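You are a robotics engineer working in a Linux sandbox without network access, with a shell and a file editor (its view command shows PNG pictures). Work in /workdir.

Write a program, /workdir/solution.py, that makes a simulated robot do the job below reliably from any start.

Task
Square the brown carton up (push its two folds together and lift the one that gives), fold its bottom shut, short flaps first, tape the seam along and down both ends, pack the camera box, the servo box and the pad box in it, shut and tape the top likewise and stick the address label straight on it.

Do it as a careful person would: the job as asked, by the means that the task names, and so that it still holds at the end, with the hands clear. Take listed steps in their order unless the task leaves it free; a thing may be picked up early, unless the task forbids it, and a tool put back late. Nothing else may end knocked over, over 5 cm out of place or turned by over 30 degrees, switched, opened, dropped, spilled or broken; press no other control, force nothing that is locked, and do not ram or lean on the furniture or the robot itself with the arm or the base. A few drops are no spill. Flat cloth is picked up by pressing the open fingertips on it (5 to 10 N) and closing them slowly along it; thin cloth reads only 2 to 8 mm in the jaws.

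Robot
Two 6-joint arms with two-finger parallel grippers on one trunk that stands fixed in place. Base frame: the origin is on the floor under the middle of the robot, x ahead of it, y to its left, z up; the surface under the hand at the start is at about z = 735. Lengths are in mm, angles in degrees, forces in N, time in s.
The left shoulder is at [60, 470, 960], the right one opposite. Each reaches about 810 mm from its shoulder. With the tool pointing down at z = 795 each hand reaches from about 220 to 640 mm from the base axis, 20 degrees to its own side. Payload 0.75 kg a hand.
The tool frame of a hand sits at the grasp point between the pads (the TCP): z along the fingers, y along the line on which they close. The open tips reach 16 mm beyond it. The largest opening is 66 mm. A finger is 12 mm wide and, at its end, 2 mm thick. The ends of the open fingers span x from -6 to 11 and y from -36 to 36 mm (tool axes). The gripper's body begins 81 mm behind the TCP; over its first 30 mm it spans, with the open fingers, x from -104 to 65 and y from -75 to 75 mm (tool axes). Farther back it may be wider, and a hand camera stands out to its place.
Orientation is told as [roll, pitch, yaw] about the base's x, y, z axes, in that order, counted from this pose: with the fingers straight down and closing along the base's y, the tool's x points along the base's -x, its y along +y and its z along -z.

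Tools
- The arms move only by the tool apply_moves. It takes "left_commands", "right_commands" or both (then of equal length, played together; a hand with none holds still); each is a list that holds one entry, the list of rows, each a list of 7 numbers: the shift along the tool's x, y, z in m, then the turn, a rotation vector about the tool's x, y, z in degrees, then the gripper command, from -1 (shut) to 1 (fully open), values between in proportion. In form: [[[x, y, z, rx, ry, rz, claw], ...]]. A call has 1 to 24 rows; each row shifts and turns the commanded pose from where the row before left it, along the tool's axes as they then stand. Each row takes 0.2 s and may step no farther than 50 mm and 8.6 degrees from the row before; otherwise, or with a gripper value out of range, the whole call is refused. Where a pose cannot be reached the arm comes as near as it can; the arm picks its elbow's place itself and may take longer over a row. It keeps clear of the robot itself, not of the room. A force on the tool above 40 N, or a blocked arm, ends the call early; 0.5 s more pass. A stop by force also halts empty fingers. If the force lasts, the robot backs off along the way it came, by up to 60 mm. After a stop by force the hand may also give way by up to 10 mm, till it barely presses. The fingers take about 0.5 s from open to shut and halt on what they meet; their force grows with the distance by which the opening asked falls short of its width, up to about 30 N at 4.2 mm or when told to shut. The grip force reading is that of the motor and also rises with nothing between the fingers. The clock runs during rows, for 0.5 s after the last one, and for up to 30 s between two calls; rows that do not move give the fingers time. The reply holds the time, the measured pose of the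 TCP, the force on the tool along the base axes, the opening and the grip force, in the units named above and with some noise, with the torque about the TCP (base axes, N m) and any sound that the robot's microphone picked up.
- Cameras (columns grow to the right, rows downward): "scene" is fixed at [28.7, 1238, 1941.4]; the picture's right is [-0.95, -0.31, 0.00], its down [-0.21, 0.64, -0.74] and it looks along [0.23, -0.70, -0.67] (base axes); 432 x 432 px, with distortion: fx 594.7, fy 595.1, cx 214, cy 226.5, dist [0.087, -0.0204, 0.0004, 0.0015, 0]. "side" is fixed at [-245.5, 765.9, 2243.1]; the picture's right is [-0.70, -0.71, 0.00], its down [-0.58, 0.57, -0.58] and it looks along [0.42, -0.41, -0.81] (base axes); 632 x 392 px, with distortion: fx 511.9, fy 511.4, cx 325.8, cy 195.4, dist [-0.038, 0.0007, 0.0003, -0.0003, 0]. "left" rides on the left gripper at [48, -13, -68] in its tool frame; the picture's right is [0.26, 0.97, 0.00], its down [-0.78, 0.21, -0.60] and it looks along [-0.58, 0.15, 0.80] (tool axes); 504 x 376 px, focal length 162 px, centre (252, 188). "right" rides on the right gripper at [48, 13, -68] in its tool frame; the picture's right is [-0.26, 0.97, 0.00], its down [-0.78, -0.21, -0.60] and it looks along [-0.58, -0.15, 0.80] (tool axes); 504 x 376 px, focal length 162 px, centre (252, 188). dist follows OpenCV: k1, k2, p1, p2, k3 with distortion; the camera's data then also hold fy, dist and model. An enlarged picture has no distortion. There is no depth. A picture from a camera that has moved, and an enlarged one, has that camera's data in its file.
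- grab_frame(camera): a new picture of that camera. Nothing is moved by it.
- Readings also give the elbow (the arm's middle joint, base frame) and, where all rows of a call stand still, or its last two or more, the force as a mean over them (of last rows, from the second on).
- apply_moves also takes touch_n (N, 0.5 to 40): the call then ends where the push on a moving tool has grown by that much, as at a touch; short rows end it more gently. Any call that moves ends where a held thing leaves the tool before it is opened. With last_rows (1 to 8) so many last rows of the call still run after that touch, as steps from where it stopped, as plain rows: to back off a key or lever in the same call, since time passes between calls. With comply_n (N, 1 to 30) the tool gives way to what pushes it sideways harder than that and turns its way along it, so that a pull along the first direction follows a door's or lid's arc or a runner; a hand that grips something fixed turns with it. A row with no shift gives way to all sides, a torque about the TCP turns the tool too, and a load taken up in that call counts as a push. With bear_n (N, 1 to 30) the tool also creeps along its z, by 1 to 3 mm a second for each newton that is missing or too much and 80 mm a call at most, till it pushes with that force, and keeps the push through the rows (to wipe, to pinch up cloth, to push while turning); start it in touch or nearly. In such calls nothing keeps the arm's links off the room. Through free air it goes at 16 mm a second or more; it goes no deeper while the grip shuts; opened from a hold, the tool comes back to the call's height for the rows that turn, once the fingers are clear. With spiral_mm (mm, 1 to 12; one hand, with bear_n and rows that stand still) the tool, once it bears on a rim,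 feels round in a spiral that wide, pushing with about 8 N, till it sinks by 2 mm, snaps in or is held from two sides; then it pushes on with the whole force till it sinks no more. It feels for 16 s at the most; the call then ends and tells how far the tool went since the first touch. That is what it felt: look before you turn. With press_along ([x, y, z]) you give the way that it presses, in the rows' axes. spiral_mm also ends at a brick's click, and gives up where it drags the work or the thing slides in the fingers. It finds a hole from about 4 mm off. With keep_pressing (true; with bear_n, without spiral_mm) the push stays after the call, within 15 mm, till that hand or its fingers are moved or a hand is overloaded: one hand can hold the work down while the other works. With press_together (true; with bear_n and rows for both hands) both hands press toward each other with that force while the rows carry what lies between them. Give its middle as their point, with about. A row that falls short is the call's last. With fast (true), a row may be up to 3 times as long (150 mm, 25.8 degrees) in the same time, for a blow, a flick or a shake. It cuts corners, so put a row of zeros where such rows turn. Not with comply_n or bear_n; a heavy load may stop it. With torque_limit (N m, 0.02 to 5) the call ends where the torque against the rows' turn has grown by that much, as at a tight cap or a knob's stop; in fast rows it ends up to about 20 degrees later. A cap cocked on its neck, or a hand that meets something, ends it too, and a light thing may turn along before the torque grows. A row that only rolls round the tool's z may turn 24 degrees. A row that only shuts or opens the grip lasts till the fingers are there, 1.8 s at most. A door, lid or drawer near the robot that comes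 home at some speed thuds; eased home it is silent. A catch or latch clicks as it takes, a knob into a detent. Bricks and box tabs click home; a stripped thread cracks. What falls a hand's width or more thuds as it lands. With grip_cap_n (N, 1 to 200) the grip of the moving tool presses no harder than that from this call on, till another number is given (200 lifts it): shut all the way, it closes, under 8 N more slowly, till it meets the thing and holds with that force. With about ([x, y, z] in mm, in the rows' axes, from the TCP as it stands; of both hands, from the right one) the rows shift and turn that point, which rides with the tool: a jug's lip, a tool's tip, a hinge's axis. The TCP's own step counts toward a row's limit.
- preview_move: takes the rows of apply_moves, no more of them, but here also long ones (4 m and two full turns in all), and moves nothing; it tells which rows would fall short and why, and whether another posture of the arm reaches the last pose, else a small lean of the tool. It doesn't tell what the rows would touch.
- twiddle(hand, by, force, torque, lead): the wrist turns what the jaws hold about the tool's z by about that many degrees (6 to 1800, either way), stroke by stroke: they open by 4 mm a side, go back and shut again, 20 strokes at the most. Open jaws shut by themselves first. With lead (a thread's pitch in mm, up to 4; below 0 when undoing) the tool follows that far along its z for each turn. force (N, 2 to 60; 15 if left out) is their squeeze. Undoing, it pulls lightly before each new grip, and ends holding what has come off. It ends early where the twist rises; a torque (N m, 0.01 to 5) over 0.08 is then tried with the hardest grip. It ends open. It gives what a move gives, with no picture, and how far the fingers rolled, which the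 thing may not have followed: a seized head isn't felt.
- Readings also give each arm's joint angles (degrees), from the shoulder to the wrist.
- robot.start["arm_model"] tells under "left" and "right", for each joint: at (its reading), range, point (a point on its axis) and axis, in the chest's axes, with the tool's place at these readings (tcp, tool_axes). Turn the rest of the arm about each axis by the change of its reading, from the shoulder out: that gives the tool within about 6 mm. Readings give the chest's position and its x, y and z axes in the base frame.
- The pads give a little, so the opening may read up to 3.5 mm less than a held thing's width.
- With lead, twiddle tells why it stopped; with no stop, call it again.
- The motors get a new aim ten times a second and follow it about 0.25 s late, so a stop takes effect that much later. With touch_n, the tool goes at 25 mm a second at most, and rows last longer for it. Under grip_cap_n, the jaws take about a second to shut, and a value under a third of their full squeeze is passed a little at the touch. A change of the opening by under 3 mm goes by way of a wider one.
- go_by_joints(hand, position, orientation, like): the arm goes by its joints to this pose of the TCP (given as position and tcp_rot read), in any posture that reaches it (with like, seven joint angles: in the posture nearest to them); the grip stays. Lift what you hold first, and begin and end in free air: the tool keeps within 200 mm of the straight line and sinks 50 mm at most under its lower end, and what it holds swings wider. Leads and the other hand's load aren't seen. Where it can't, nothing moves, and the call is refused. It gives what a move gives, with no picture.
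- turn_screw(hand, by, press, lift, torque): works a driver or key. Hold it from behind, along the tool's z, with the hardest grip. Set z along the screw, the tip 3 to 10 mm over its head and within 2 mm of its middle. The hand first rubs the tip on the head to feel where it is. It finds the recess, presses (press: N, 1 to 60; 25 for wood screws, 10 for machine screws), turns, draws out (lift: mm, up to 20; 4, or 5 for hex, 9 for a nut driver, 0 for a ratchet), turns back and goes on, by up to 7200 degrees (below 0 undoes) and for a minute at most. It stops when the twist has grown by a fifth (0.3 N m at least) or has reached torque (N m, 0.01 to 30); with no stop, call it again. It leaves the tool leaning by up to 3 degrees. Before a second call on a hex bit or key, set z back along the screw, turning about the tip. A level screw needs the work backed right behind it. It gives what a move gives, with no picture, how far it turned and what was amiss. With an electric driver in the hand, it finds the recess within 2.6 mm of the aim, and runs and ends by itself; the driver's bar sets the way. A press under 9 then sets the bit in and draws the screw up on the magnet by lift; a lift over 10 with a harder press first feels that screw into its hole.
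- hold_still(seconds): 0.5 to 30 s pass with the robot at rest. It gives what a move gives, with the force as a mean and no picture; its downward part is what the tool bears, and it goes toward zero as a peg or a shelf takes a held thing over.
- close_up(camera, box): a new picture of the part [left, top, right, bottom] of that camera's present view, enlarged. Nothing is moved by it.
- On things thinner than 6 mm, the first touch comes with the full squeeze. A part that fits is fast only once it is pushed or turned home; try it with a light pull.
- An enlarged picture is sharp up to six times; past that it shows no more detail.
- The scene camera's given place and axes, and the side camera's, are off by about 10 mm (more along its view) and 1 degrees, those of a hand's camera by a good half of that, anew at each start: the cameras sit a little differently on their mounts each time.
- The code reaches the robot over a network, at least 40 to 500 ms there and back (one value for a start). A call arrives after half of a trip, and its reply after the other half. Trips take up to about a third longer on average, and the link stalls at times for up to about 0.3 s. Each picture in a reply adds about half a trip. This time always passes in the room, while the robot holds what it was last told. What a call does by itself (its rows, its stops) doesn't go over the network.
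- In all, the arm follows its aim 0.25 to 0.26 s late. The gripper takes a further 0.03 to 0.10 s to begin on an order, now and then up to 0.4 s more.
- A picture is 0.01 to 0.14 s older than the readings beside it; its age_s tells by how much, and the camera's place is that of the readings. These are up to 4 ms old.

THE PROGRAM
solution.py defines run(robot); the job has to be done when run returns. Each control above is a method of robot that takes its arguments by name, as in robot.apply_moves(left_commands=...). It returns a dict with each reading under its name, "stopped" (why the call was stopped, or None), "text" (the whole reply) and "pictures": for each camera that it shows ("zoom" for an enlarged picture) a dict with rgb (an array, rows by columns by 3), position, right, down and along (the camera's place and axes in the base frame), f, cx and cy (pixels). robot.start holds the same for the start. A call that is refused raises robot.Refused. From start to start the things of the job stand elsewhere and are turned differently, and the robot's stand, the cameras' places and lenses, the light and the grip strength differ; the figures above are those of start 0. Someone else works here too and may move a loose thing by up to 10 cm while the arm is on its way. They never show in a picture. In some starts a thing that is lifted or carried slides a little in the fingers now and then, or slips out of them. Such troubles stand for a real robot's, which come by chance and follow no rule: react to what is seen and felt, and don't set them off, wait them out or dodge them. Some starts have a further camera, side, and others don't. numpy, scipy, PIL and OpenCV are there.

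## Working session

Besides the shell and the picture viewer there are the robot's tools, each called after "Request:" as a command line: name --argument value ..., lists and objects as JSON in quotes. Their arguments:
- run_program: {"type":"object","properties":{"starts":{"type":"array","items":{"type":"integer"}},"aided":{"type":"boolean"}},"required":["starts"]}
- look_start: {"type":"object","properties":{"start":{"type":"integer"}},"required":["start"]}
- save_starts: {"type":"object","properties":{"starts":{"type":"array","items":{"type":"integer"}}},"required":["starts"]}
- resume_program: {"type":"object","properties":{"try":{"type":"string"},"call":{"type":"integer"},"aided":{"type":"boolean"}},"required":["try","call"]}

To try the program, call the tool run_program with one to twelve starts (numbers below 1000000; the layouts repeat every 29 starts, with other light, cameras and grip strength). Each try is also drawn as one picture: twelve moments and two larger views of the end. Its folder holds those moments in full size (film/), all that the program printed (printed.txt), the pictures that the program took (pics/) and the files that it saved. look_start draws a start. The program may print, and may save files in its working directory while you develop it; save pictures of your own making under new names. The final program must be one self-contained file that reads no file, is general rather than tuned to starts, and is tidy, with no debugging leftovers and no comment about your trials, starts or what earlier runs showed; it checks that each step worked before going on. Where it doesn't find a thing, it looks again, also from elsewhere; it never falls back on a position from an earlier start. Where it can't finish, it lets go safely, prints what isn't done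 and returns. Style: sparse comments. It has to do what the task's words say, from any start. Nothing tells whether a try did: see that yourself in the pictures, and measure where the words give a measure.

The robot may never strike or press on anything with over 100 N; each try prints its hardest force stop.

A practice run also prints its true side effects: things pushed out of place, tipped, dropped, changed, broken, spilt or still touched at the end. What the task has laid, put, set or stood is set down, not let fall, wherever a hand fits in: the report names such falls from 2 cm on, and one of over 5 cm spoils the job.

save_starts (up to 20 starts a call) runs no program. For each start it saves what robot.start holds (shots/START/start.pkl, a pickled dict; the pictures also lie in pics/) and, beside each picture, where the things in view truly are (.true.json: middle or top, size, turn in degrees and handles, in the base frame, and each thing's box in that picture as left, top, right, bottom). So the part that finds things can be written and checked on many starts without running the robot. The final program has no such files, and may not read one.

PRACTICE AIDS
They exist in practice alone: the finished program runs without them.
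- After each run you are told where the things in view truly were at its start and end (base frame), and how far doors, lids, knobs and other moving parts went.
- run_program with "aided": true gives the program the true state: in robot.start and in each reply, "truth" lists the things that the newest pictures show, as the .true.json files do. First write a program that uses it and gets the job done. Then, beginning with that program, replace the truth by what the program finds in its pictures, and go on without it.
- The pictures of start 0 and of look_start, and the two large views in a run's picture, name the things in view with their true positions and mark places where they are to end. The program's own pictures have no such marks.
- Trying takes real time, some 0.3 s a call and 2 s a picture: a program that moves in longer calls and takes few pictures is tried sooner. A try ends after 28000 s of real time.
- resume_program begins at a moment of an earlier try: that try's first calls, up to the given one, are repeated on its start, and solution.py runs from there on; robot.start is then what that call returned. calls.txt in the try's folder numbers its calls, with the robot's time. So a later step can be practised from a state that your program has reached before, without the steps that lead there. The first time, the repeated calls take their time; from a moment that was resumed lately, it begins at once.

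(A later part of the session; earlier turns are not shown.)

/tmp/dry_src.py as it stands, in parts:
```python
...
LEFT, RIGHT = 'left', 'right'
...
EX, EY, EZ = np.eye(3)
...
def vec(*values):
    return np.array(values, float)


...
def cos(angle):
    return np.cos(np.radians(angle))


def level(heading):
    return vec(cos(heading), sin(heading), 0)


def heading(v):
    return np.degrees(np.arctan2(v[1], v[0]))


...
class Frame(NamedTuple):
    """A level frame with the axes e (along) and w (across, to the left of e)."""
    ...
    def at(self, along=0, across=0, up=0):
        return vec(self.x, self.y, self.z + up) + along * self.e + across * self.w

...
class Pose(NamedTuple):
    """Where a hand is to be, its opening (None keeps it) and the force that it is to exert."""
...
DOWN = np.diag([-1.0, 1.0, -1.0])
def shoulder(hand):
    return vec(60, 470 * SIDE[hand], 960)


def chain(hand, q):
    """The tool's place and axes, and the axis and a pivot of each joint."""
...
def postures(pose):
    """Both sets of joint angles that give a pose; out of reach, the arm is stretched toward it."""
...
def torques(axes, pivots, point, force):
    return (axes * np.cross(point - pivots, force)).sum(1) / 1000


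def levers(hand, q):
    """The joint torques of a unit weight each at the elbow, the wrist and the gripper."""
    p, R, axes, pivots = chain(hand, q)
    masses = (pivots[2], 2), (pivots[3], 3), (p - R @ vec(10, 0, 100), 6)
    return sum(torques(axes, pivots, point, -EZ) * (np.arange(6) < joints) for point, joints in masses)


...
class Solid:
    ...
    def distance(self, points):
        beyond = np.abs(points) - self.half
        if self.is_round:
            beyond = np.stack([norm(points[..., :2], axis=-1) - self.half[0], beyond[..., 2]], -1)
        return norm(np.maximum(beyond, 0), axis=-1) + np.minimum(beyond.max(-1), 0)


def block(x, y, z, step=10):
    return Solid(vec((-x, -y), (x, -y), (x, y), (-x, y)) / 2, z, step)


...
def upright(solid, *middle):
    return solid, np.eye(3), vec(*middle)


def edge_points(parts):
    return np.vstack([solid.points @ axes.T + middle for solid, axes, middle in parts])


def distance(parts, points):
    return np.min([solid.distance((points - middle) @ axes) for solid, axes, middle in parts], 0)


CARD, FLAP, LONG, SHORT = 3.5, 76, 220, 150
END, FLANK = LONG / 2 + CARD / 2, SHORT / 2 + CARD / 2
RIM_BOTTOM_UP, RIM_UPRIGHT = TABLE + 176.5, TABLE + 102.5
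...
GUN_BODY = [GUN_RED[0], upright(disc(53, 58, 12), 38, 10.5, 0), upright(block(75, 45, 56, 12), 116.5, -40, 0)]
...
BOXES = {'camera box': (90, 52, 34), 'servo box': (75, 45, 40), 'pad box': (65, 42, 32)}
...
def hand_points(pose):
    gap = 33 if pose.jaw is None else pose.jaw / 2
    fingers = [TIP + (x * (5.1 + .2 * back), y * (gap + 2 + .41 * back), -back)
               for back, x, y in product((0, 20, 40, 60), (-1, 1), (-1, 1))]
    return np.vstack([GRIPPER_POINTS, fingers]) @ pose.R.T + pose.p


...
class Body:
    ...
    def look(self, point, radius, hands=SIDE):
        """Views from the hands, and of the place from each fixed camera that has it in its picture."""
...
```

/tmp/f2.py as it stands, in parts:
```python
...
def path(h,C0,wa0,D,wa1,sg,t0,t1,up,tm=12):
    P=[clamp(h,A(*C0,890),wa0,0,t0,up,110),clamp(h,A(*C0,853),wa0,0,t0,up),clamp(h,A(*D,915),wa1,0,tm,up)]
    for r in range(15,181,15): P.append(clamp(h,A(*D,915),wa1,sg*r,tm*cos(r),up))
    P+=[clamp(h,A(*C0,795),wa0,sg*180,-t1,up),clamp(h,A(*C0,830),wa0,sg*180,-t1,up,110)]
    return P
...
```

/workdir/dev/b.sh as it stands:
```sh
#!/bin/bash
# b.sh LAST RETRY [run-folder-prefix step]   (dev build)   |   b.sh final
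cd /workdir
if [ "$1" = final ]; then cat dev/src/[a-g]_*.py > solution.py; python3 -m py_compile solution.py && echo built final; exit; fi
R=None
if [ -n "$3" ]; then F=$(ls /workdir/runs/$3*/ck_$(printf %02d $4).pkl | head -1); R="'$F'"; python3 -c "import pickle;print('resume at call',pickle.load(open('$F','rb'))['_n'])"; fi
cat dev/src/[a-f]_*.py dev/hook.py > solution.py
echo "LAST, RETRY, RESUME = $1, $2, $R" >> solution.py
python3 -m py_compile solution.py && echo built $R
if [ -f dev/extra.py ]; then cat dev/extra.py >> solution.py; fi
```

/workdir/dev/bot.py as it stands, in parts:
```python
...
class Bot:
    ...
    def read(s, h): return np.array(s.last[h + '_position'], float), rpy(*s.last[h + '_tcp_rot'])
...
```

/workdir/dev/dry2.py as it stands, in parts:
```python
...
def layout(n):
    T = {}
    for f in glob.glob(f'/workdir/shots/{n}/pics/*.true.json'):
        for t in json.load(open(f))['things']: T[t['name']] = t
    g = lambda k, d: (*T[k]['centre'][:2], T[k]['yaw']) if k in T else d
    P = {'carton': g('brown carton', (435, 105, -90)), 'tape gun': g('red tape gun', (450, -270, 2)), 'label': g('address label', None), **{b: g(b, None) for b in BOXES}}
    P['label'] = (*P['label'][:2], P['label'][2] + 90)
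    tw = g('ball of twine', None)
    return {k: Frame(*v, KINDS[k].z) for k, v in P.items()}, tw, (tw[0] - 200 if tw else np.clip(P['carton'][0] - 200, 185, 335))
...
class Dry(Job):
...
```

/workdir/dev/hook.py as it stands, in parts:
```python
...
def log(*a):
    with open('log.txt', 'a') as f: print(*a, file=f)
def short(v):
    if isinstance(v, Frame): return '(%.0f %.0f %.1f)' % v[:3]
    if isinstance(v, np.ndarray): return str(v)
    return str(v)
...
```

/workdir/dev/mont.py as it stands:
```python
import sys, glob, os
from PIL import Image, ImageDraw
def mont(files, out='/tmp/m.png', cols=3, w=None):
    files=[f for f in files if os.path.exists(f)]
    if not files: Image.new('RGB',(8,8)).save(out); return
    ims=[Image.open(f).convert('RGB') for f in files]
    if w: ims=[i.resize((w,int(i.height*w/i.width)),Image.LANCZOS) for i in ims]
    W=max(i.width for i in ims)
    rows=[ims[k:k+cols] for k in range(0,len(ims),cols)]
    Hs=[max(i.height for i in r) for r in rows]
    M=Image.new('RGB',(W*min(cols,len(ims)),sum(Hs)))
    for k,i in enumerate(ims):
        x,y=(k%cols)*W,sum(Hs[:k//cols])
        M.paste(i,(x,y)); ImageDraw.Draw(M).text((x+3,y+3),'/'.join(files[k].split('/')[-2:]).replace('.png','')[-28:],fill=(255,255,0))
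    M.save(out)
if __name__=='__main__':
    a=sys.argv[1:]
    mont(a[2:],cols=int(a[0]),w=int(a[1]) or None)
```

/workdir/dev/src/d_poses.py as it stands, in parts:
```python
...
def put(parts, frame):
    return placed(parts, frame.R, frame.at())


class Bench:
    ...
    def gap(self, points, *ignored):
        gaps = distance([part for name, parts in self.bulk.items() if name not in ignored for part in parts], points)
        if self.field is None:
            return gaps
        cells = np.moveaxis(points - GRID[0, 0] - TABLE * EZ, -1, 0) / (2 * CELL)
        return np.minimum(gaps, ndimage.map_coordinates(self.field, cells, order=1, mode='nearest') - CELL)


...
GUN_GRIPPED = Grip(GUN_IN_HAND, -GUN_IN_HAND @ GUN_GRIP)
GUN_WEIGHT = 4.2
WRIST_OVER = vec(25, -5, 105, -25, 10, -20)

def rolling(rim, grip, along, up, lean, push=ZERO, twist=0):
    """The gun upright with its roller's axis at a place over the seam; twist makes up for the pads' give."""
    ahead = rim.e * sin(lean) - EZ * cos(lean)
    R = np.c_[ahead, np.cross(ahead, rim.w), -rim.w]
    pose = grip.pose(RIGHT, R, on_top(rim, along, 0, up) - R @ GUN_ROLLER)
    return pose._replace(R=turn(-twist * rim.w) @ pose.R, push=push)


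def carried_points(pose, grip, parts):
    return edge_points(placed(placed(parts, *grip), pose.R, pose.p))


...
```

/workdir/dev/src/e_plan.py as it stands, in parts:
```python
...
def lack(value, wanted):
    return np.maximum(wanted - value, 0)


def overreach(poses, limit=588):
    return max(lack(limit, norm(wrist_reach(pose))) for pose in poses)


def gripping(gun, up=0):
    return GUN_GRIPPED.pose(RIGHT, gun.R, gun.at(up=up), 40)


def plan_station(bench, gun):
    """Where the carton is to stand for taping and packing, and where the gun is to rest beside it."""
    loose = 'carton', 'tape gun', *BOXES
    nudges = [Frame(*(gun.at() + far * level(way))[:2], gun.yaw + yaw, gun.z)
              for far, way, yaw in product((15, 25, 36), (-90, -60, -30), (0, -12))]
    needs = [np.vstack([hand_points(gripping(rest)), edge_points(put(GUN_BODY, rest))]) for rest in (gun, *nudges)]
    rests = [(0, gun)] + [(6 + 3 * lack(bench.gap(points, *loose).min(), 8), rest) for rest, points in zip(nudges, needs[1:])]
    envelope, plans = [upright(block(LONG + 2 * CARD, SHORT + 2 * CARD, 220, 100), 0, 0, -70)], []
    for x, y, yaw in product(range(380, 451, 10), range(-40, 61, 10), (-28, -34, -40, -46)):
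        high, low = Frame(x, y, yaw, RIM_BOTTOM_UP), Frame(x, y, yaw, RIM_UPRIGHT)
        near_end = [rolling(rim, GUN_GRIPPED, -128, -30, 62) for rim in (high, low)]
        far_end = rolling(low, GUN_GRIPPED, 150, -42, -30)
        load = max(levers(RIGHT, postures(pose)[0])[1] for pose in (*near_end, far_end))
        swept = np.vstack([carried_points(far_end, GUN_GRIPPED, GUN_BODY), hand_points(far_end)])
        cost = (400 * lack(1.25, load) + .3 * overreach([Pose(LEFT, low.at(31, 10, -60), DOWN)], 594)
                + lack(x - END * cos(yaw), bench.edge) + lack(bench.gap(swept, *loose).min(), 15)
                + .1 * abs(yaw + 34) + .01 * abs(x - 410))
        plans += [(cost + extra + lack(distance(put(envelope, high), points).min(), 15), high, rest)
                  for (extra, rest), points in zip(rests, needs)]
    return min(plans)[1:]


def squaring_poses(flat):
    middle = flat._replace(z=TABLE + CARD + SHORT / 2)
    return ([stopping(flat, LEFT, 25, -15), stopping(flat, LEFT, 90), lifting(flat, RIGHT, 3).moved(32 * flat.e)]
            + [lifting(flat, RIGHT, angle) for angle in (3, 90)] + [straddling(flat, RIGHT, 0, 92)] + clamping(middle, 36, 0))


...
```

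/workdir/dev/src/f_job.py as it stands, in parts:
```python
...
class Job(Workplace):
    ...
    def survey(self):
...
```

View /tmp/m.png

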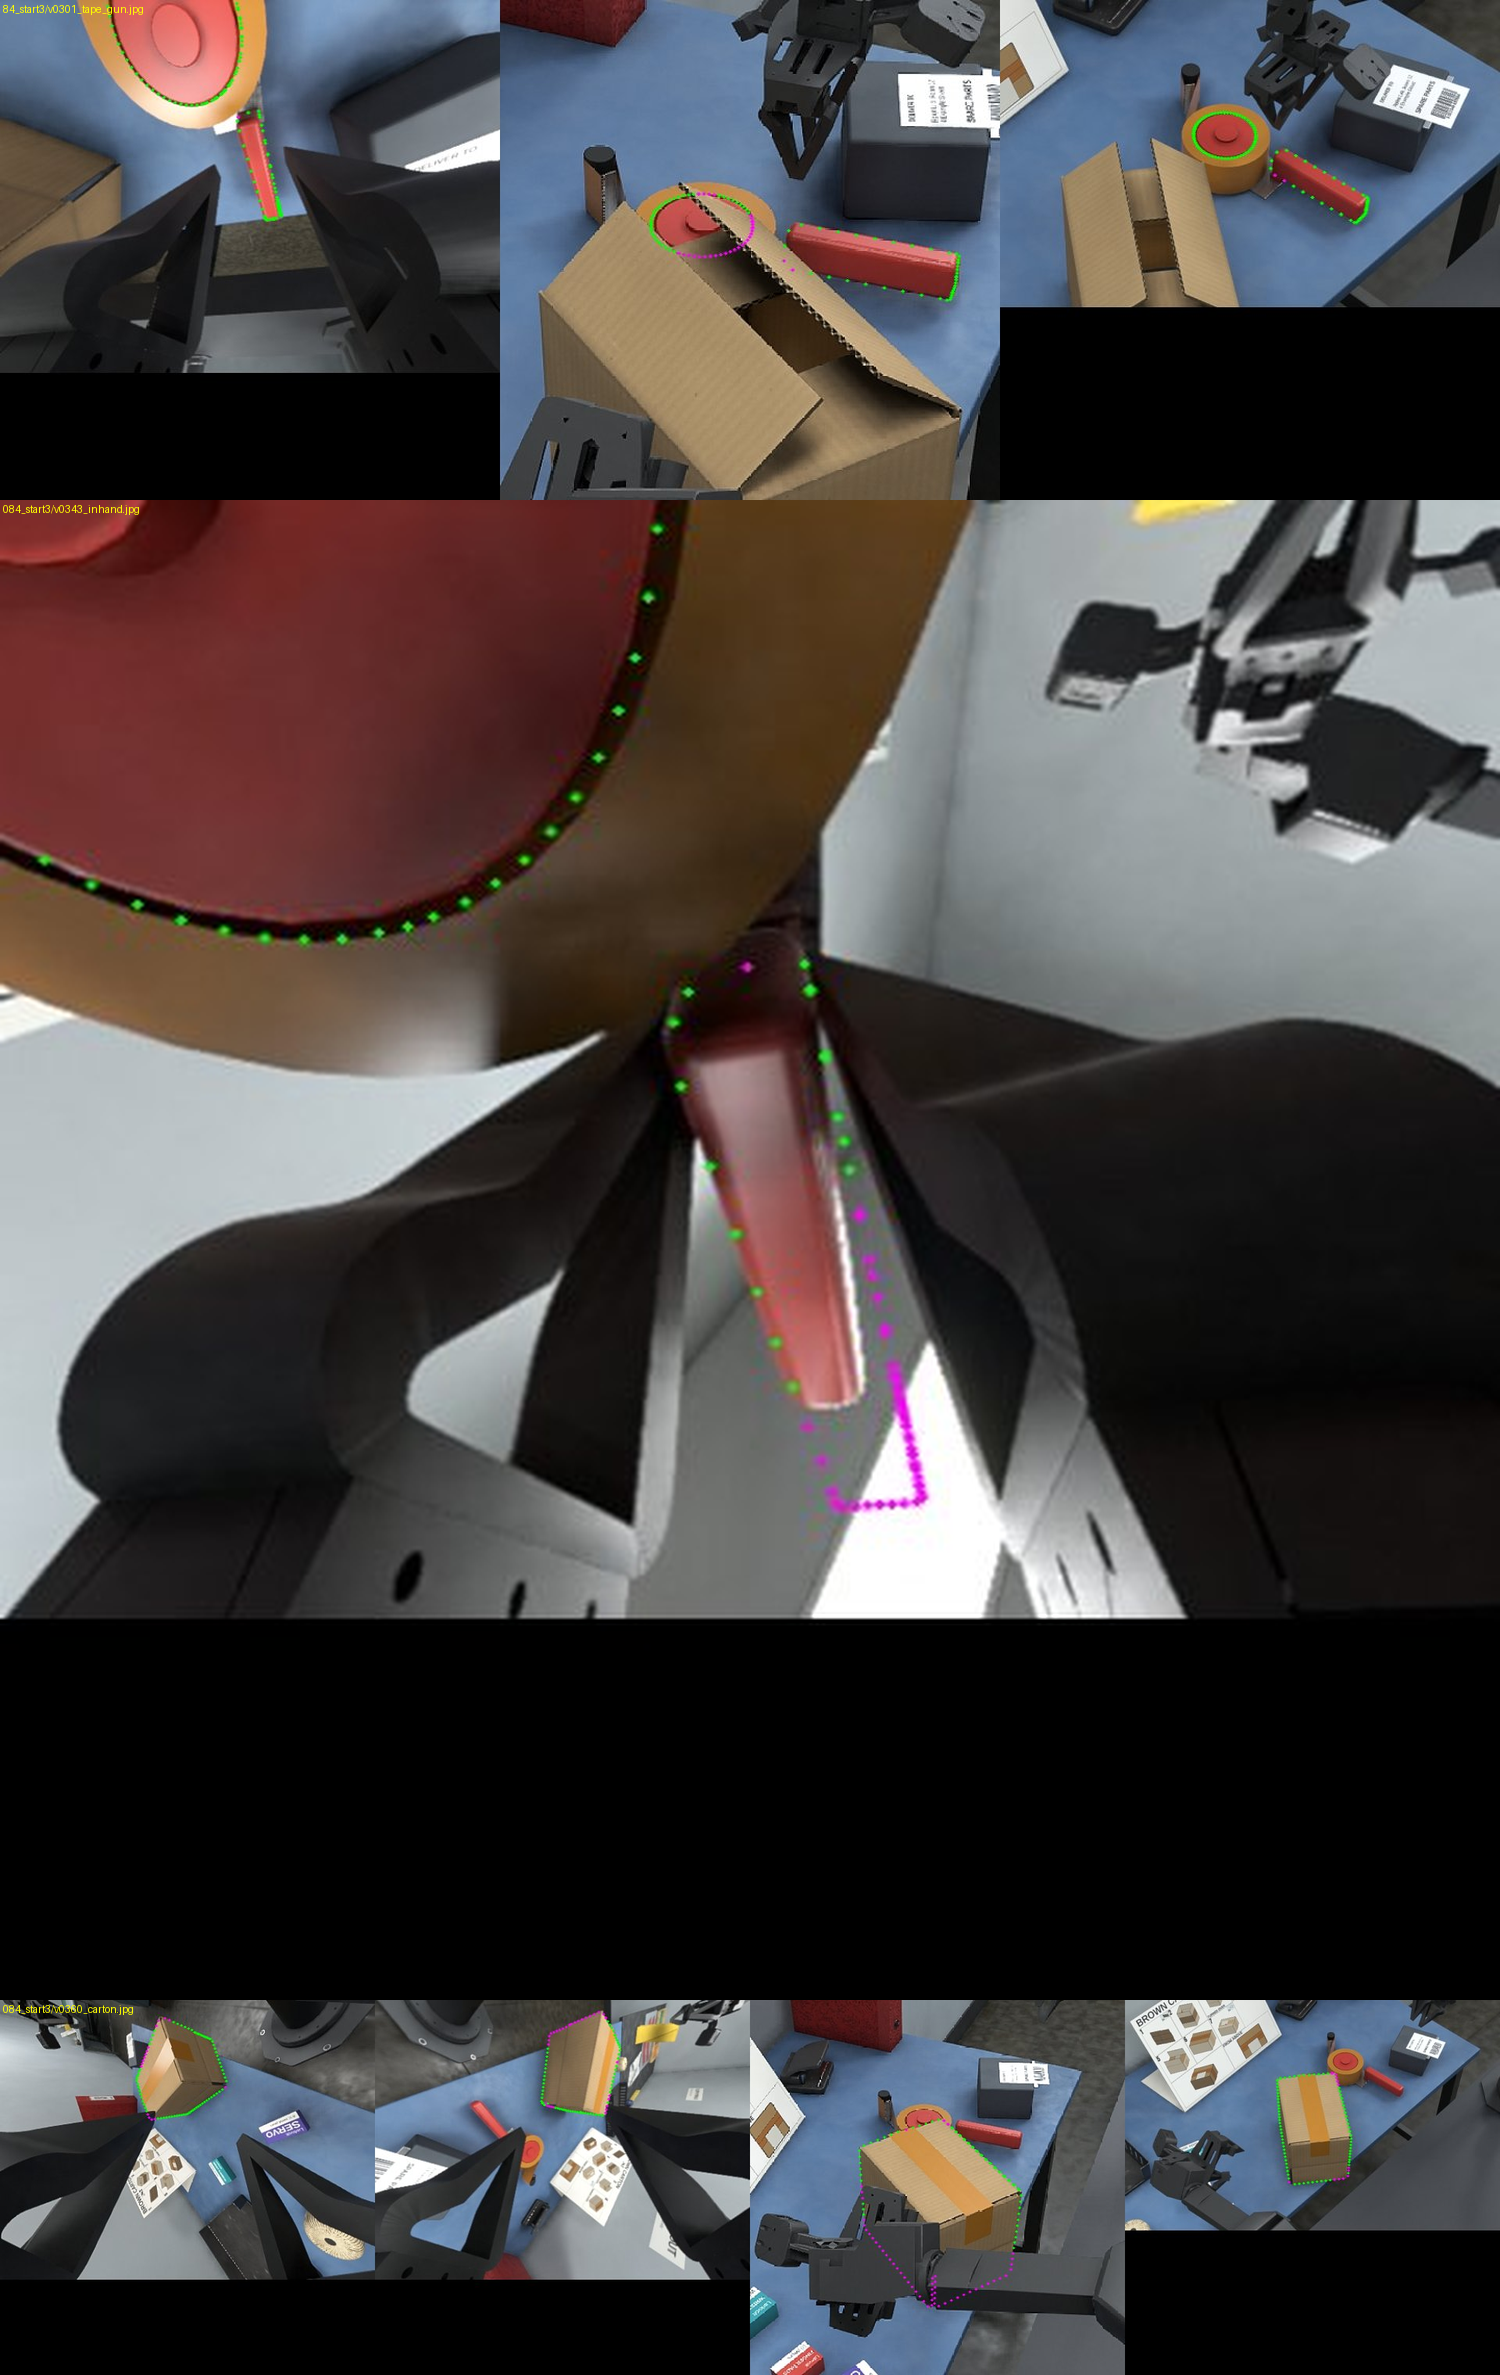

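```bash
cd /workdir; cat dev/inh.py; ls runs/084_start3/pics | sed -n '95,125p' | tr '\n' ' '; W=170 dev/L 084_start3 8 8 a | sed -n '14,100p' | grep -A5 -B1 "  fit" | grep -v "^--" | grep -v "^  \." | head -40
```

```text
import glob, json, pickle, sys
from PIL import Image
exec(''.join(open(f).read() for f in sorted(glob.glob('/workdir/dev/src/[a-e]_*.py'))))
np.set_printoptions(precision=1, suppress=True, linewidth=200)
def load(run, f):
    ck = pickle.load(open(sorted(glob.glob(f'/workdir/runs/{run}*/ck_*.pkl') or glob.glob('/workdir/runs/078*/ck_*.pkl'))[0], 'rb')); rig = Rig([]); rig.slots, rig.spread, rig.values = ck['_rig']
    d = json.load(open(f[:-4] + '.json')); q = vec(0, 0, 90, 0, 40, 0); p, R = chain(RIGHT, q)[:2]
    st = pickle.load(open('/workdir/shots/%s/start.pkl' % f.split('_start')[1].split('/')[0], 'rb')); P = st['pictures']['right']
    R0 = Rotation.from_euler('xyz', st['right_tcp_rot'], degrees=True).as_matrix() @ DOWN; M = R @ R0.T
    pic = dict(P, rgb=np.array(Image.open(f))[..., :3], position=p + M @ (vec(*P['position']) - st['right_position']), **{k: M @ P[k] for k in ('right', 'down', 'along')})
    v = View(rig, RIGHT, pic, q); return v, forward(RIGHT, q + rig[RIGHT][6:])
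def held(f):
    im = np.array(Image.open(f))[..., :3].astype('f4'); return red(im[:120, :140]).mean() > .35
def rosy(rgb):
    r, g, b = np.moveaxis(rgb, -1, 0)
    return (r - g > .12 * r + 5) & (g - b < .3 * (r - b))
if __name__ == '__main__':
  ims = []
  for run in sys.argv[1:]:
    for f in sorted(glob.glob(f'/workdir/runs/{run}*/pics/*_right.png')):
        if not held(f): continue
        v, tool = load(run, f); out = []
        look = Look(rosy, rosy, neither(rosy))
        for parts in ([upright(block(129, 20.5, 28, 20), -87, -17, -1.4), upright(block(4, 20.6, 28.1, 3), -149.6, -17, -1.4), upright(disc(38.3, 3, 4), 38, 10.5, 23.4)],
                      [upright(block(129, 19.5, 27, 20), -87, -17, -1.4), upright(block(4, 19.6, 27.1, 3), -149.6, -17, -1.4), upright(disc(37.3, 3, 4), 38, 10.5, 23.4)],
                      [upright(block(129, 19.5, 27, 14), -87, -17, -1.4), upright(block(4, 19.6, 27.1, 3), -149.6, -17, -1.4), upright(disc(38.3, 3, 4), 38, 10.5, 23.4)]):
            shape = lambda x: placed(placed(parts, *GUN_GRIPPED.slid(*x)), tool.R, tool.p)
            x, s = fit([v], shape, look, (0, 0, 0, 0), (6, 3, 6, 3), (12, 8, 4, 2, 1)); out.append('%-26s %2d' % (x, s[0] * 100))
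        print(run, f[-13:-10], *out)
        im = v.rgb.astype('u1').copy(); i, uv, n, z = v.outline(shape(x)); ok = v.match(shape(x), look, 2)[0]
        for j, p in zip(i, uv): cv2.circle(im, tuple((p * 16).astype(int).tolist()), 16, (0, 255, 0) if j in ok else (255, 0, 255), -1, cv2.LINE_AA, 4)
        ims.append(im[:, :340])
  ims = ims[:12] + [0 * ims[0]] * (12 - len(ims)); Image.fromarray(np.vstack([np.hstack(ims[i:i + 4]) for i in (0, 4, 8)])).save('/tmp/m.png')
108_left.json 108_left.png 109_zoom.json 109_zoom.png 110_zoom.json 110_zoom.png 117_left.json 117_left.png 118_zoom.json 118_zoom.png 119_zoom.json 119_zoom.png 125_left.json 125_left.png 126_zoom.json 126_zoom.png 127_zoom.json 127_zoom.png 128_left.json 128_left.png 129_zoom.json 129_zoom.png 130_zoom.json 130_zoom.png 134_left.json 134_left.png 135_zoom.json 135_zoom.png 136_zoom.json 136_zoom.png 147_left.json      fit [ 1.8 -2.7 -1.   0.7] [86]
     fit [ 1.8 -2.7 -0.9  0.8] [84]
     fit [ 2.  -2.4 -0.6  0.8] [86]
     fit [  1.4  -0.4 -18.1   1. ] [23]
   in_hand [ 2.  -2.4 -0.6]
     fit [ 1.2 -1.5  0.1  0.8] [80]
     fit [ 1.2 -1.6  0.1  0.9] [81]
     fit [ 6.  -1.1  6.9  1.4] [77]
     fit [  2.2  -1.1 -21.    0.9] [25]
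   in_hand [ 1.2 -1.6  0.1]
     fit [ 0.5  0.7 -0.3 -0.6] [90]
     fit [-0.1  1.2 -0.5 -0.8] [88]
     fit [ 3.   2.8  3.5 -0.5] [84]
     fit [ 0.7  0.  -0.9 -0.6] [76]
   in_hand [ 0.5  0.7 -0.3]
     fit [-1.1  1.7 -1.1  4. ] [77]
     fit [-1.1  1.8 -1.2  3.8] [78]
     fit [-1.   1.8 -1.   4. ] [79]
     fit [ -3.4  -1.4 -10.5  -0.4] [42]
   in_hand [-1.   1.8 -1. ]
     fit [ 1.1 -1.5 -1.2  0.4] [87]
     fit [ 1.1 -1.3 -1.3  0.4] [86]
     fit [ 1.2 -1.9 -1.   0.4] [86]
     fit [ 0.7  0.1 -4.   0.4] [75]
   in_hand [ 1.1 -1.5 -1.2]
     fit [388.6  11.5 -36.9  89.1  87.1  90.   87.6  90. ] [80 62 49 74]
     fit [388.8  11.8 -36.9  89.2  61.7  86.3  83.8  88. ] [65 55 40 69]
   locate (389 12 -36.9) [87.1 90.  87.6 90. ] TRUE (388 13 -36) z861 bB=90 fB=90 lB=90 lW=89 rB=90
```

```bash
cd /workdir; python3 - <<'E'
import sys; sys.path.insert(0,'dev'); from sub import sub
s=open('dev/src/e_plan.py').read()
a=s.index('def plan_station'); b=s.index('def squaring_poses')
s=s[:a]+'''def overload(*poses):
    """By how many N m the right shoulder, holding the gun, passes what it lifts with ease."""
    loads = []
    for pose in poses:
        q = postures(pose)[0]
        p, R, axes, pivots = chain(RIGHT, q)
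        loads.append(6.3 * levers(RIGHT, q)[1] + torques(axes, pivots, p + 60 * R[:, 0], -GUN_WEIGHT * EZ)[1])
    return lack(10.15, max(loads))


def plan_station(bench, gun):
    """Where the carton is to stand for taping and packing, and where the gun is to rest beside it."""
    loose = 'carton', 'tape gun', *BOXES
    rests, plans = [], []
    for far, way, yaw in [(0, 0, 0), *product((20, 36), range(-150, -29, 30), (0, -10, 10))]:
        rest = Frame(*(gun.at() + far * level(way))[:2], gun.yaw + yaw, gun.z)
        points = np.vstack([hand_points(gripping(rest)), edge_points(put(GUN_BODY, rest))])
        crowding = lack(bench.gap(points, *loose).min(), 8) + lack(rest.x, bench.edge + 40)
        rests.append((50 * overload(gripping(rest)) + (far > 0) * (4 + .1 * far + .1 * abs(yaw) + 3 * crowding), rest, points))
    envelope = [upright(block(LONG + 2 * CARD, SHORT + 2 * CARD, 220, 100), 0, 0, -70)]
    for x, y, slant in product(range(365, 446, 10), range(-80, 41, 10), (-4, 1, 6)):
        high = Frame(x, y, heading(vec(x, y, 0) - shoulder(RIGHT)) - 90 + slant, RIM_BOTTOM_UP)
        low = high._replace(z=RIM_UPRIGHT)
        near_end, far_end = rolling(low, GUN_GRIPPED, *NEAR_END), rolling(low, GUN_GRIPPED, *FAR_END)
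        swept = np.vstack([carried_points(far_end, GUN_GRIPPED, GUN_BODY), hand_points(far_end)])
        cost = (50 * overload(near_end, far_end) + .25 * overreach([Pose(LEFT, low.at(31, 10, -60), DOWN)], 594)
                + lack(x - END * cos(high.yaw), bench.edge - 10) + lack(bench.gap(swept, *loose).min(), 15) + .01 * abs(x - 400))
        plans += [(cost + extra + lack(distance(put(envelope, high), points).min(), 15), high, rest) for extra, rest, points in rests]
    return min(plans)[1:]


'''+s[b:]
open('dev/src/e_plan.py','w').write(s)
sub('d', "WRIST_OVER = ", "FAR_END, NEAR_END = (145, -50, -30), (-125, -50, 56)\nWRIST_OVER = ")
E
cat > /tmp/t3.py <<'E'
import sys,time
sys.argv=sys.argv[:1]
exec(open('/workdir/dev/dry2.py').read())
for n in range(19):
    job=Dry(n); t=time.time(); job.survey(); s,r,g=job.station,job.gun_rest,job.places['tape gun']; low=s._replace(z=RIM_UPRIGHT)
    L=lambda p: 6.3*levers(RIGHT,postures(p)[0])[1]+torques(*chain(RIGHT,postures(p)[0])[2:],p.p+60*p.R[:,0],-4.2*EZ)[1]
    pts=np.vstack([hand_points(gripping(r)), edge_points(put(GUN_BODY, r))])
    print(n,'edge %d st (%d %d %.0f) gun (%d %d %d) d(%d %d %d) load gun0 %.2f gun %.2f near %.2f far %.2f over %d gap %d  %.1fs'%(job.edge,*s[:3],*g[:3],*(vec(*r)-vec(*g))[:3],L(gripping(g)),L(gripping(r)),L(rolling(low,GUN_GRIPPED,*NEAR_END)),L(rolling(low,GUN_GRIPPED,*FAR_END)),overreach([Pose(LEFT, low.at(31, 10, -60), DOWN)], 594),distance(put([upright(block(227,157,220,100),0,0,-70)],s),pts).min(),time.time()-t))
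E
python3 /tmp/t3.py
```

```text
0 edge 235 st (365 -10 -33) gun (433 -275 -5) d(0 0 0) load gun0 7.80 gun 7.80 near 9.83 far 10.09 over 0 gap 77  4.1s
1 edge 212 st (365 0 -32) gun (511 -131 5) d(0 -20 -10) load gun0 10.66 gun 10.43 near 9.97 far 10.23 over 0 gap 7  4.0s
2 edge 235 st (365 -10 -33) gun (476 -205 7) d(0 0 0) load gun0 9.25 gun 9.25 near 9.83 far 10.09 over 0 gap 16  3.7s
3 edge 285 st (365 -20 -38) gun (482 -271 4) d(0 0 0) load gun0 8.73 gun 8.73 near 10.14 far 9.48 over 9 gap 65  3.8s
4 edge 335 st (395 -40 -42) gun (544 -186 2) d(-10 -17 0) load gun0 10.60 gun 10.26 near 10.16 far 9.50 over 44 gap 13  3.3s
5 edge 185 st (365 -10 -33) gun (450 -270 2) d(0 0 0) load gun0 8.16 gun 8.16 near 9.83 far 10.09 over 0 gap 75  3.2s
6 edge 335 st (415 -40 -39) gun (450 -270 2) d(0 0 0) load gun0 8.16 gun 8.16 near 9.92 far 10.19 over 54 gap 39  2.9s
7 edge 235 st (365 -10 -33) gun (507 -238 8) d(0 0 0) load gun0 9.47 gun 9.47 near 9.83 far 10.09 over 0 gap 54  2.8s
8 edge 335 st (415 -40 -39) gun (450 -270 2) d(0 0 0) load gun0 8.16 gun 8.16 near 9.92 far 10.19 over 54 gap 39  3.2s
9 edge 335 st (415 20 -35) gun (523 -133 -10) d(-18 -31 10) load gun0 10.85 gun 10.18 near 10.74 far 11.00 over 6 gap 3  2.9s
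10 edge 235 st (365 0 -32) gun (444 -186 2) d(-10 -17 0) load gun0 8.94 gun 8.57 near 9.97 far 10.23 over 0 gap 19  2.7s
11 edge 235 st (365 -10 -33) gun (425 -206 8) d(0 0 0) load gun0 8.40 gun 8.40 near 9.83 far 10.09 over 0 gap 14  2.8s
12 edge 185 st (365 -10 -33) gun (450 -270 2) d(0 0 0) load gun0 8.16 gun 8.16 near 9.83 far 10.09 over 0 gap 75  3.0s
13 edge 285 st (365 -20 -38) gun (450 -270 2) d(0 0 0) load gun0 8.16 gun 8.16 near 10.14 far 9.48 over 9 gap 61  3.1s
14 edge 235 st (365 -10 -33) gun (444 -236 2) d(0 0 0) load gun0 8.38 gun 8.38 near 9.83 far 10.09 over 0 gap 41  3.2s
15 edge 242 st (365 -10 -33) gun (450 -270 2) d(0 0 0) load gun0 8.16 gun 8.16 near 9.83 far 10.09 over 0 gap 75  3.0s
16 edge 235 st (365 -10 -33) gun (450 -270 2) d(0 0 0) load gun0 8.16 gun 8.16 near 9.83 far 10.09 over 0 gap 75  2.6s
17 edge 235 st (365 -10 -33) gun (450 -270 2) d(0 0 0) load gun0 8.16 gun 8.16 near 9.83 far 10.09 over 0 gap 75  2.9s
18 edge 235 st (365 -10 -33) gun (514 -201 5) d(0 0 0) load gun0 9.94 gun 9.94 near 9.83 far 10.09 over 0 gap 29  3.1s
```

```bash
cd /workdir; cat > dev/extra.py <<'E'
_ps = plan_station
def plan_station(bench, gun):
    st, rest = _ps(bench, gun); log('planned', short(st), short(rest))
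    return st, Frame(gun.x - 70, gun.y - 60, gun.yaw, gun.z)
_sv = Job.survey
def survey(self):
    for i, v in enumerate(self.look(vec(790, 30, 850), 230, ())): Image.fromarray(np.clip(v.rgb, 0, 255).astype('u1')).save(f'sheet{i}.png')
    _sv(self)
Job.survey = survey
E
dev/b.sh 1 0; rm dev/extra.py
```

```text
built None
```

Request:
run_program --starts '[9]' --aided true

```text
start 9: the program ran to its end; ended at 130 s after 110 calls; force stops 0; side effects: none; picture: runs/086_start9/film.png
truly, at the start (base frame, mm): brown carton middle [501.0, 212.0, 737.0], turned -89.0 degrees; camera box middle [471.0, 402.0, 752.0], turned -40.0 degrees; brown carton inside top [457.0, 212.0, 813.0], turned -89.0 degrees; servo box middle [471.0, 516.0, 755.0], turned -68.0 degrees; pad box middle [687.0, 331.0, 751.0], turned 162.0 degrees; address label middle [452.0, -326.0, 810.0], turned -78.0 degrees; brown carton back bottom flap middle [415.0, 61.0, 746.0], turned to 0.0 degrees (shut 90.0, open 0.0); brown carton left bottom flap middle [416.0, 246.0, 743.0], turned to 0.0 degrees (shut 90.0, open 0.0); brown carton left wall middle [501.0, 248.0, 743.0], turned to 2.0 degrees (shut 90.0, open 0.0); brown carton back wall middle [503.0, 63.0, 746.0], turned to 178.0 degrees (shut 90.0, open 0.0); brown carton front bottom flap middle [412.0, 211.0, 737.0], turned to 0.0 degrees (shut 90.0, open 0.0); brown carton left top flap middle [586.0, 249.0, 743.0], turned to 0.0 degrees (shut 90.0, open 0.0); red tape gun middle [523.0, -133.0, 764.0], turned -10.0 degrees; brown carton front top flap middle [590.0, 214.0, 737.0], turned to 0.0 degrees (shut 90.0, open 0.0); brown carton back top flap middle [592.0, 64.0, 746.0], turned to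 0.0 degrees (shut 90.0, open 0.0); ball of twine middle [535.0, 670.0, 770.0], turned -90.0 degrees
truly, at the end (base frame, mm): brown carton middle [501.0, 212.0, 737.0], turned -89.0 degrees; camera box middle [471.0, 402.0, 752.0], turned -40.0 degrees; brown carton inside top [457.0, 212.0, 813.0], turned -89.0 degrees; servo box middle [471.0, 516.0, 755.0], turned -68.0 degrees; pad box middle [687.0, 331.0, 751.0], turned 162.0 degrees; address label middle [452.0, -326.0, 810.0], turned -78.0 degrees; label feeder middle [484.0, -320.0, 772.0], turned -78.0 degrees; brown carton left bottom flap middle [416.0, 246.0, 743.0], turned to 0.0 degrees (shut 90.0, open 0.0); brown carton front bottom flap middle [412.0, 211.0, 737.0], turned to 0.0 degrees (shut 90.0, open 0.0); red tape gun middle [456.0, -191.0, 764.0], turned -7.0 degrees; brown carton left wall middle [501.0, 248.0, 743.0], turned to 2.0 degrees (shut 90.0, open 0.0); brown carton left top flap middle [586.0, 249.0, 743.0], turned to 0.0 degrees (shut 90.0, open 0.0); brown carton back bottom flap middle [415.0, 61.0, 746.0], turned to 0.0 degrees (shut 90.0, open 0.0); brown carton front top flap middle [590.0, 214.0, 737.0], turned to 0.0 degrees (shut 90.0, open 0.0); brown carton back wall middle [503.0, 63.0, 746.0], turned to 178.0 degrees (shut 90.0, open 0.0); brown carton right bottom flap middle [419.0, 26.0, 739.0], turned to -0.0 degrees (shut 90.0, open 0.0)
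truly, parts that move: brown carton back bottom flap turns from 90 (shut) to 0 (open) degrees: 0 at the start, 0 to 0 on the way, 0 at the end; brown carton left bottom flap turns from 90 (shut) to 0 (open) degrees: 0 at the start, 0 to 0 on the way, 0 at the end; brown carton left wall turns from 90 (shut) to 0 (open) degrees: 2 at the start, 2 to 2 on the way, 2 at the end; brown carton back wall turns from 90 (shut) to 0 (open) degrees: 178 at the start, 178 to 178 on the way, 178 at the end; brown carton front bottom flap turns from 90 (shut) to 0 (open) degrees: 0 at the start, 0 to 0 on the way, 0 at the end; brown carton left top flap turns from 90 (shut) to 0 (open) degrees: 0 at the start, 0 to 0 on the way, 0 at the end; brown carton front top flap turns from 90 (shut) to 0 (open) degrees: 0 at the start, 0 to 0 on the way, 0 at the end; brown carton back top flap turns from 90 (shut) to 0 (open) degrees: 0 at the start, 0 to 0 on the way, 0 at the end
```

```bash
cd /workdir; dev/L 086 | cut -c1-150; python3 dev/mont.py 2 800 runs/086_start9/sheet*.png
```

```text
## 086_start9/log.txt
===== 0 survey the bench, call 0, 0s, cpu 1
   REFUSED go_by_joints it found no way there; nothing moved
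   calibrated (511 211 -89.8) TRUE [501.0, 212.0, 737.0] -89.0 tilt 0 lW=2
   find tape gun (529 -138 -10.0) TRUE [523.0, -133.0, 764.0] -10.0 tilt 0
   find label (453 -330 11.0) TRUE [452.0, -326.0, 810.0] -78.0 tilt 0
   find camera box (484 403 139.7) TRUE [471.0, 402.0, 752.0] -40.0 tilt 0
   find servo box (486 517 111.3) TRUE [471.0, 516.0, 755.0] -68.0 tilt 0
   find pad box (701 329 162.0) TRUE [687.0, 331.0, 751.0] 162.0 tilt 0
planned (375 -10 -33.4) (511 -169 -10.0)
   plan (375 -10 -33.4) (459 -198 -10.0) edge 330.0
===== 1 make room for the carton, call 91, 91s, cpu 18
   find tape gun (528 -137 -10.4) TRUE [523.0, -133.0, 764.0] -10.0 tilt 0
===== END call 109, 130s
```

View /tmp/m.png

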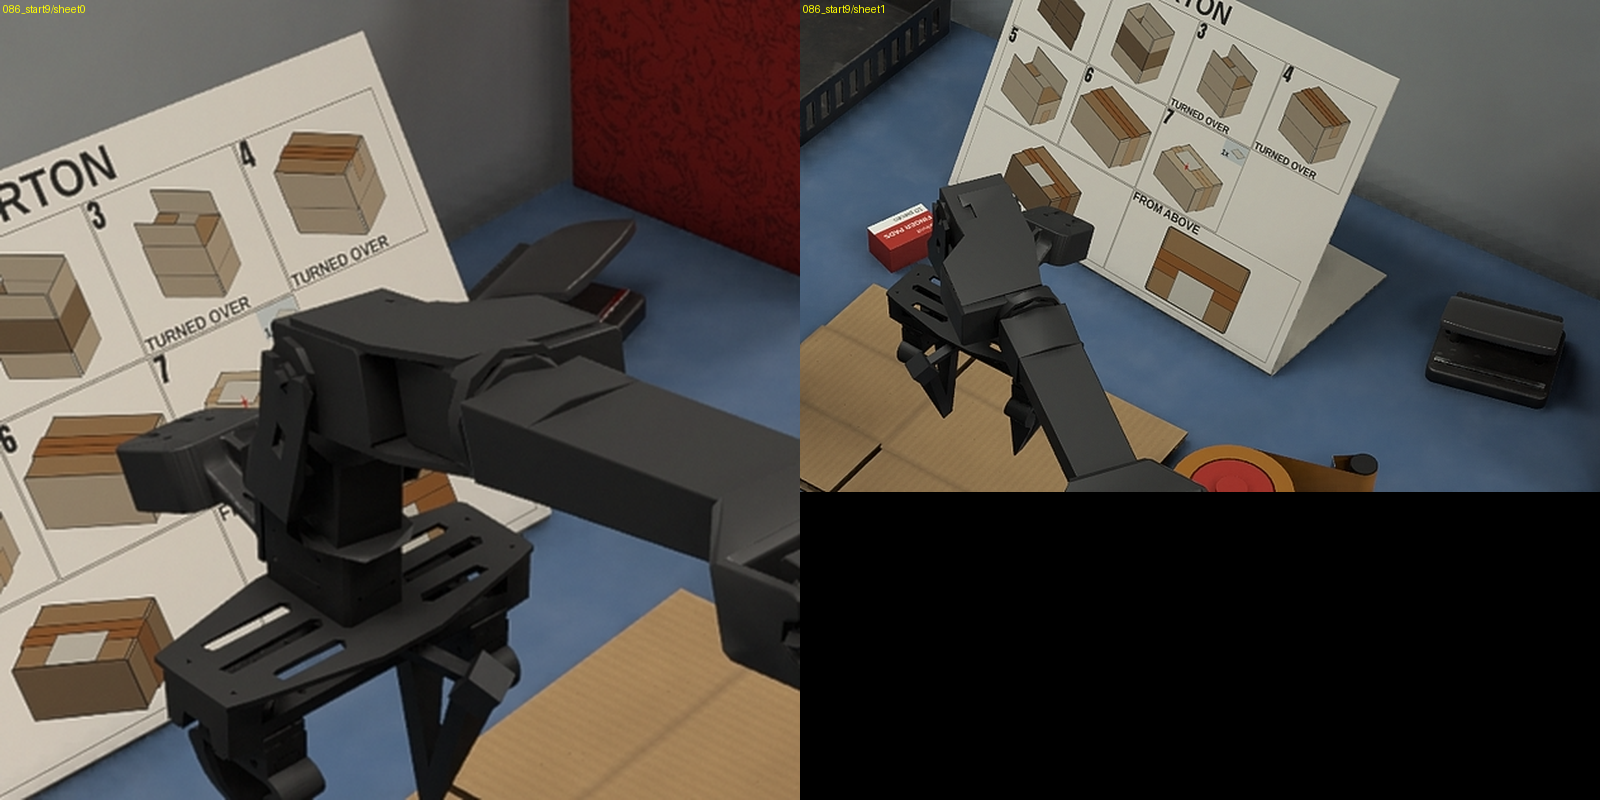

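```bash
cd /workdir; python3 - <<'E'
import sys; sys.path.insert(0,'dev'); from sub import sub
s=open('dev/src/e_plan.py').read()
a=s.index('def plan_station'); b=s.index('def squaring_poses')
s=s[:a]+'''def gun_rests(bench, gun, shifts, turns):
    """Places for the gun near a given one, their costs, and the points that gun and hand take up at each."""
    rests, costs, points = [], [], []
    for far, way, yaw in [(0, 0, 0), *product(shifts, range(-150, -29, 30), turns)]:
        rest = Frame(*(gun.at() + far * level(way))[:2], gun.yaw + yaw, gun.z)
        rests.append(rest)
        points.append(np.vstack([hand_points(gripping(rest)), edge_points(put(GUN_BODY, rest))]))
        crowding = lack(bench.gap(points[-1], 'carton', 'tape gun', *BOXES).min(), 8) + lack(rest.x, bench.edge + 40)
        costs.append((far > 0) * (4 + .1 * far + .1 * abs(yaw) + 3 * crowding))
    return rests, np.array(costs), np.array(points)


def plan_station(bench, gun):
    """Where the carton is to stand for taping and packing, and where the gun is to rest beside it."""
    rests, costs, points = gun_rests(bench, gun, (20, 36, 60, 85), (0, -10, 10))
    costs += [50 * overload(gripping(rest)) for rest in rests]
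    envelope, plans = [upright(block(LONG + 2 * CARD, SHORT + 2 * CARD, 220, 100), 0, 0, -70)], []
    for x, y, slant in product(range(365, 446, 10), range(-70, 21, 10), (-4, -1, 2)):
        high = Frame(x, y, heading(vec(x, y, 0) - shoulder(RIGHT)) - 90 + slant, RIM_BOTTOM_UP)
        low = high._replace(z=RIM_UPRIGHT)
        near_end, far_end = rolling(low, GUN_GRIPPED, *NEAR_END), rolling(low, GUN_GRIPPED, *FAR_END)
        swept = np.vstack([carried_points(far_end, GUN_GRIPPED, GUN_BODY), hand_points(far_end)])
        beside = costs + 2 * lack(distance(put(envelope, high), points).min(1), 15)
        cost = (50 * overload(near_end, far_end) + .25 * overreach([Pose(LEFT, low.at(31, 10, -60), DOWN)], 594)
                + 2 * lack(x, bench.edge + 72) + lack(bench.gap(swept, 'carton', 'tape gun', *BOXES).min(), 15)
                + .01 * abs(x - 400) + .1 * abs(slant))
        plans.append((cost + beside.min(), high, rests[beside.argmin()]))
    return min(plans)[1:]


def plan_return(bench, home):
    """Where the gun can be left beside the finished carton, as near as may be to where it lay at first."""
    rests, costs, points = gun_rests(bench, home, (18, 28, 38), (0, -10, 10, 20))
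    return rests[np.argmin(costs + 3 * lack(distance(bench.bulk['carton'], points).min(1), 15))]


'''+s[b:]
open('dev/src/e_plan.py','w').write(s)
E
sed -i 's/^    pts=np.vstack(\[hand_points(gripping(r)).*/&; job.bench.bulk["carton"]=standing_carton(vec(*s[:3],90,90,90,90,90),RIM_UPRIGHT); f=plan_return(job.bench,g); print("   final",(vec(*f)-vec(*g))[:3],distance(job.bench.bulk["carton"],np.vstack([hand_points(gripping(f)), edge_points(put(GUN_BODY, f))])).min().round(),end=" ")/; s/range(19)/(0,1,2,3,4,6,9,10,11,18)/' /tmp/t3.py; python3 /tmp/t3.py
```

```text
   final [0. 0. 0.] 77.0 0 edge 235 st (365 -10 -35) gun (433 -275 -5) d(0 0 0) load gun0 7.80 gun 7.80 near 10.01 far 9.90 over 0 gap 75  2.3s
   final [  0. -18.   0.] 15.0 1 edge 212 st (365 10 -33) gun (511 -131 5) d(0 -20 -10) load gun0 10.66 gun 10.43 near 10.29 far 10.19 over 0 gap 13  1.8s
   final [0. 0. 0.] 28.0 2 edge 235 st (365 0 -34) gun (476 -205 7) d(0 0 0) load gun0 9.25 gun 9.25 near 10.15 far 10.04 over 0 gap 24  1.9s
   final [0. 0. 0.] 80.0 3 edge 285 st (365 -10 -35) gun (482 -271 4) d(0 0 0) load gun0 8.73 gun 8.73 near 10.01 far 9.90 over 0 gap 78  1.9s
   final [0. 0. 0.] 17.0 4 edge 335 st (405 -20 -38) gun (544 -186 2) d(-10 -17 0) load gun0 10.60 gun 10.26 near 10.26 far 10.16 over 32 gap 15  2.0s
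   final [0. 0. 0.] 41.0 6 edge 335 st (415 -40 -41) gun (450 -270 2) d(0 0 0) load gun0 8.16 gun 8.16 near 10.10 far 10.00 over 55 gap 39  2.2s
   final [ 19. -33.   0.] 13.0 9 edge 335 st (405 -10 -38) gun (523 -133 -10) d(0 -60 -10) load gun0 10.85 gun 10.20 near 10.40 far 10.29 over 24 gap 14  1.9s
   final [ -9. -16.   0.] 19.0 10 edge 235 st (365 0 -34) gun (444 -186 2) d(-10 -17 0) load gun0 8.94 gun 8.57 near 10.15 far 10.04 over 0 gap 16  2.0s
   final [0. 0. 0.] 24.0 11 edge 235 st (365 0 -34) gun (425 -206 8) d(0 0 0) load gun0 8.40 gun 8.40 near 10.15 far 10.04 over 0 gap 21  2.4s
   final [0. 0. 0.] 34.0 18 edge 235 st (365 -10 -35) gun (514 -201 5) d(0 0 0) load gun0 9.94 gun 9.94 near 10.01 far 9.90 over 0 gap 31  2.0s
```

```bash
cd /workdir; for s in 0 3; do dev/L 084_start$s | grep -E "plan \(|locate|=====" | sed -E 's/\[.*TRUE/TRUE/; s/ z[0-9]+.*//; s/, call.*//; s/=====//' | sed -n '8,60p' | tr -s ' ' | tr '\n' ';'; echo; echo; done
```

```text
 5 fold the short bottom flaps; locate (381 33 -88.2) TRUE (379 29 -88); locate (379 33 -87.8) TRUE (377 29 -88); locate (378 35 -87.7) TRUE (376 32 -88); 6 move it beside the gun; locate (380 8 -33.9) TRUE (378 3 -34); 7 fold the long bottom flaps; locate (385 11 -35.9) TRUE (383 7 -36); 8 tape the bottom; locate (385 11 -36.0) TRUE (383 7 -36); locate (387 12 -35.3) TRUE (384 7 -35); 9 turn it upright; locate (374 7 -33.1) TRUE (372 3 -33); 10 line it up; 11 open the top; locate (372 4 -31.2) TRUE (370 1 -32); 12 pack the camera box; locate (372 4 -31.3) TRUE (370 1 -32); 13 pack the servo box; locate (373 4 -31.3) TRUE (370 1 -32); 14 pack the pad box; locate (373 4 -31.2) TRUE (370 1 -32); 15 fold the short top flaps; locate (376 5 -32.8) TRUE (374 3 -33); 16 fold the long top flaps; locate (381 8 -32.2)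 TRUE (378 4 -32); 17 tape the top; locate (381 8 -32.1) TRUE (378 4 -32); locate (380 8 -32.1) TRUE (378 4 -32); 18 stick the label on; locate (380 8 -32.1) TRUE (378 4 -32); END call 651, 1124s;

 5 fold the short bottom flaps; locate (380 34 -90.1) TRUE (380 35 -90); 6 move it beside the gun; locate (381 6 -34.4) TRUE (383 7 -34); 7 fold the long bottom flaps; locate (387 10 -37.3) TRUE (387 8 -37); 8 tape the bottom; locate (386 9 -37.3) TRUE (387 8 -37); locate (389 12 -36.9) TRUE (388 13 -36); 9 turn it upright; locate (372 5 -35.5) TRUE (373 7 -35); 10 line it up; 11 open the top; locate (371 6 -34.9) TRUE (371 8 -34); 12 pack the camera box; locate (371 6 -34.9) TRUE (371 8 -34); 13 pack the servo box; locate (371 7 -34.8) TRUE (372 8 -34); 14 pack the pad box; locate (371 6 -34.7) TRUE (371 8 -34); 15 fold the short top flaps; locate (375 10 -35.2) TRUE (376 12 -35); 16 fold the long top flaps; locate (380 15 -35.0) TRUE (379 16 -34); 17 tape the top; locate (380 15 -35.0) TRUE (379 16 -34); locate (379 15 -35.0) TRUE (379 16 -34); 18 stick the label on; locate (379 15 -35.1) TRUE (379 16 -34); END call 648, 1009s;
```

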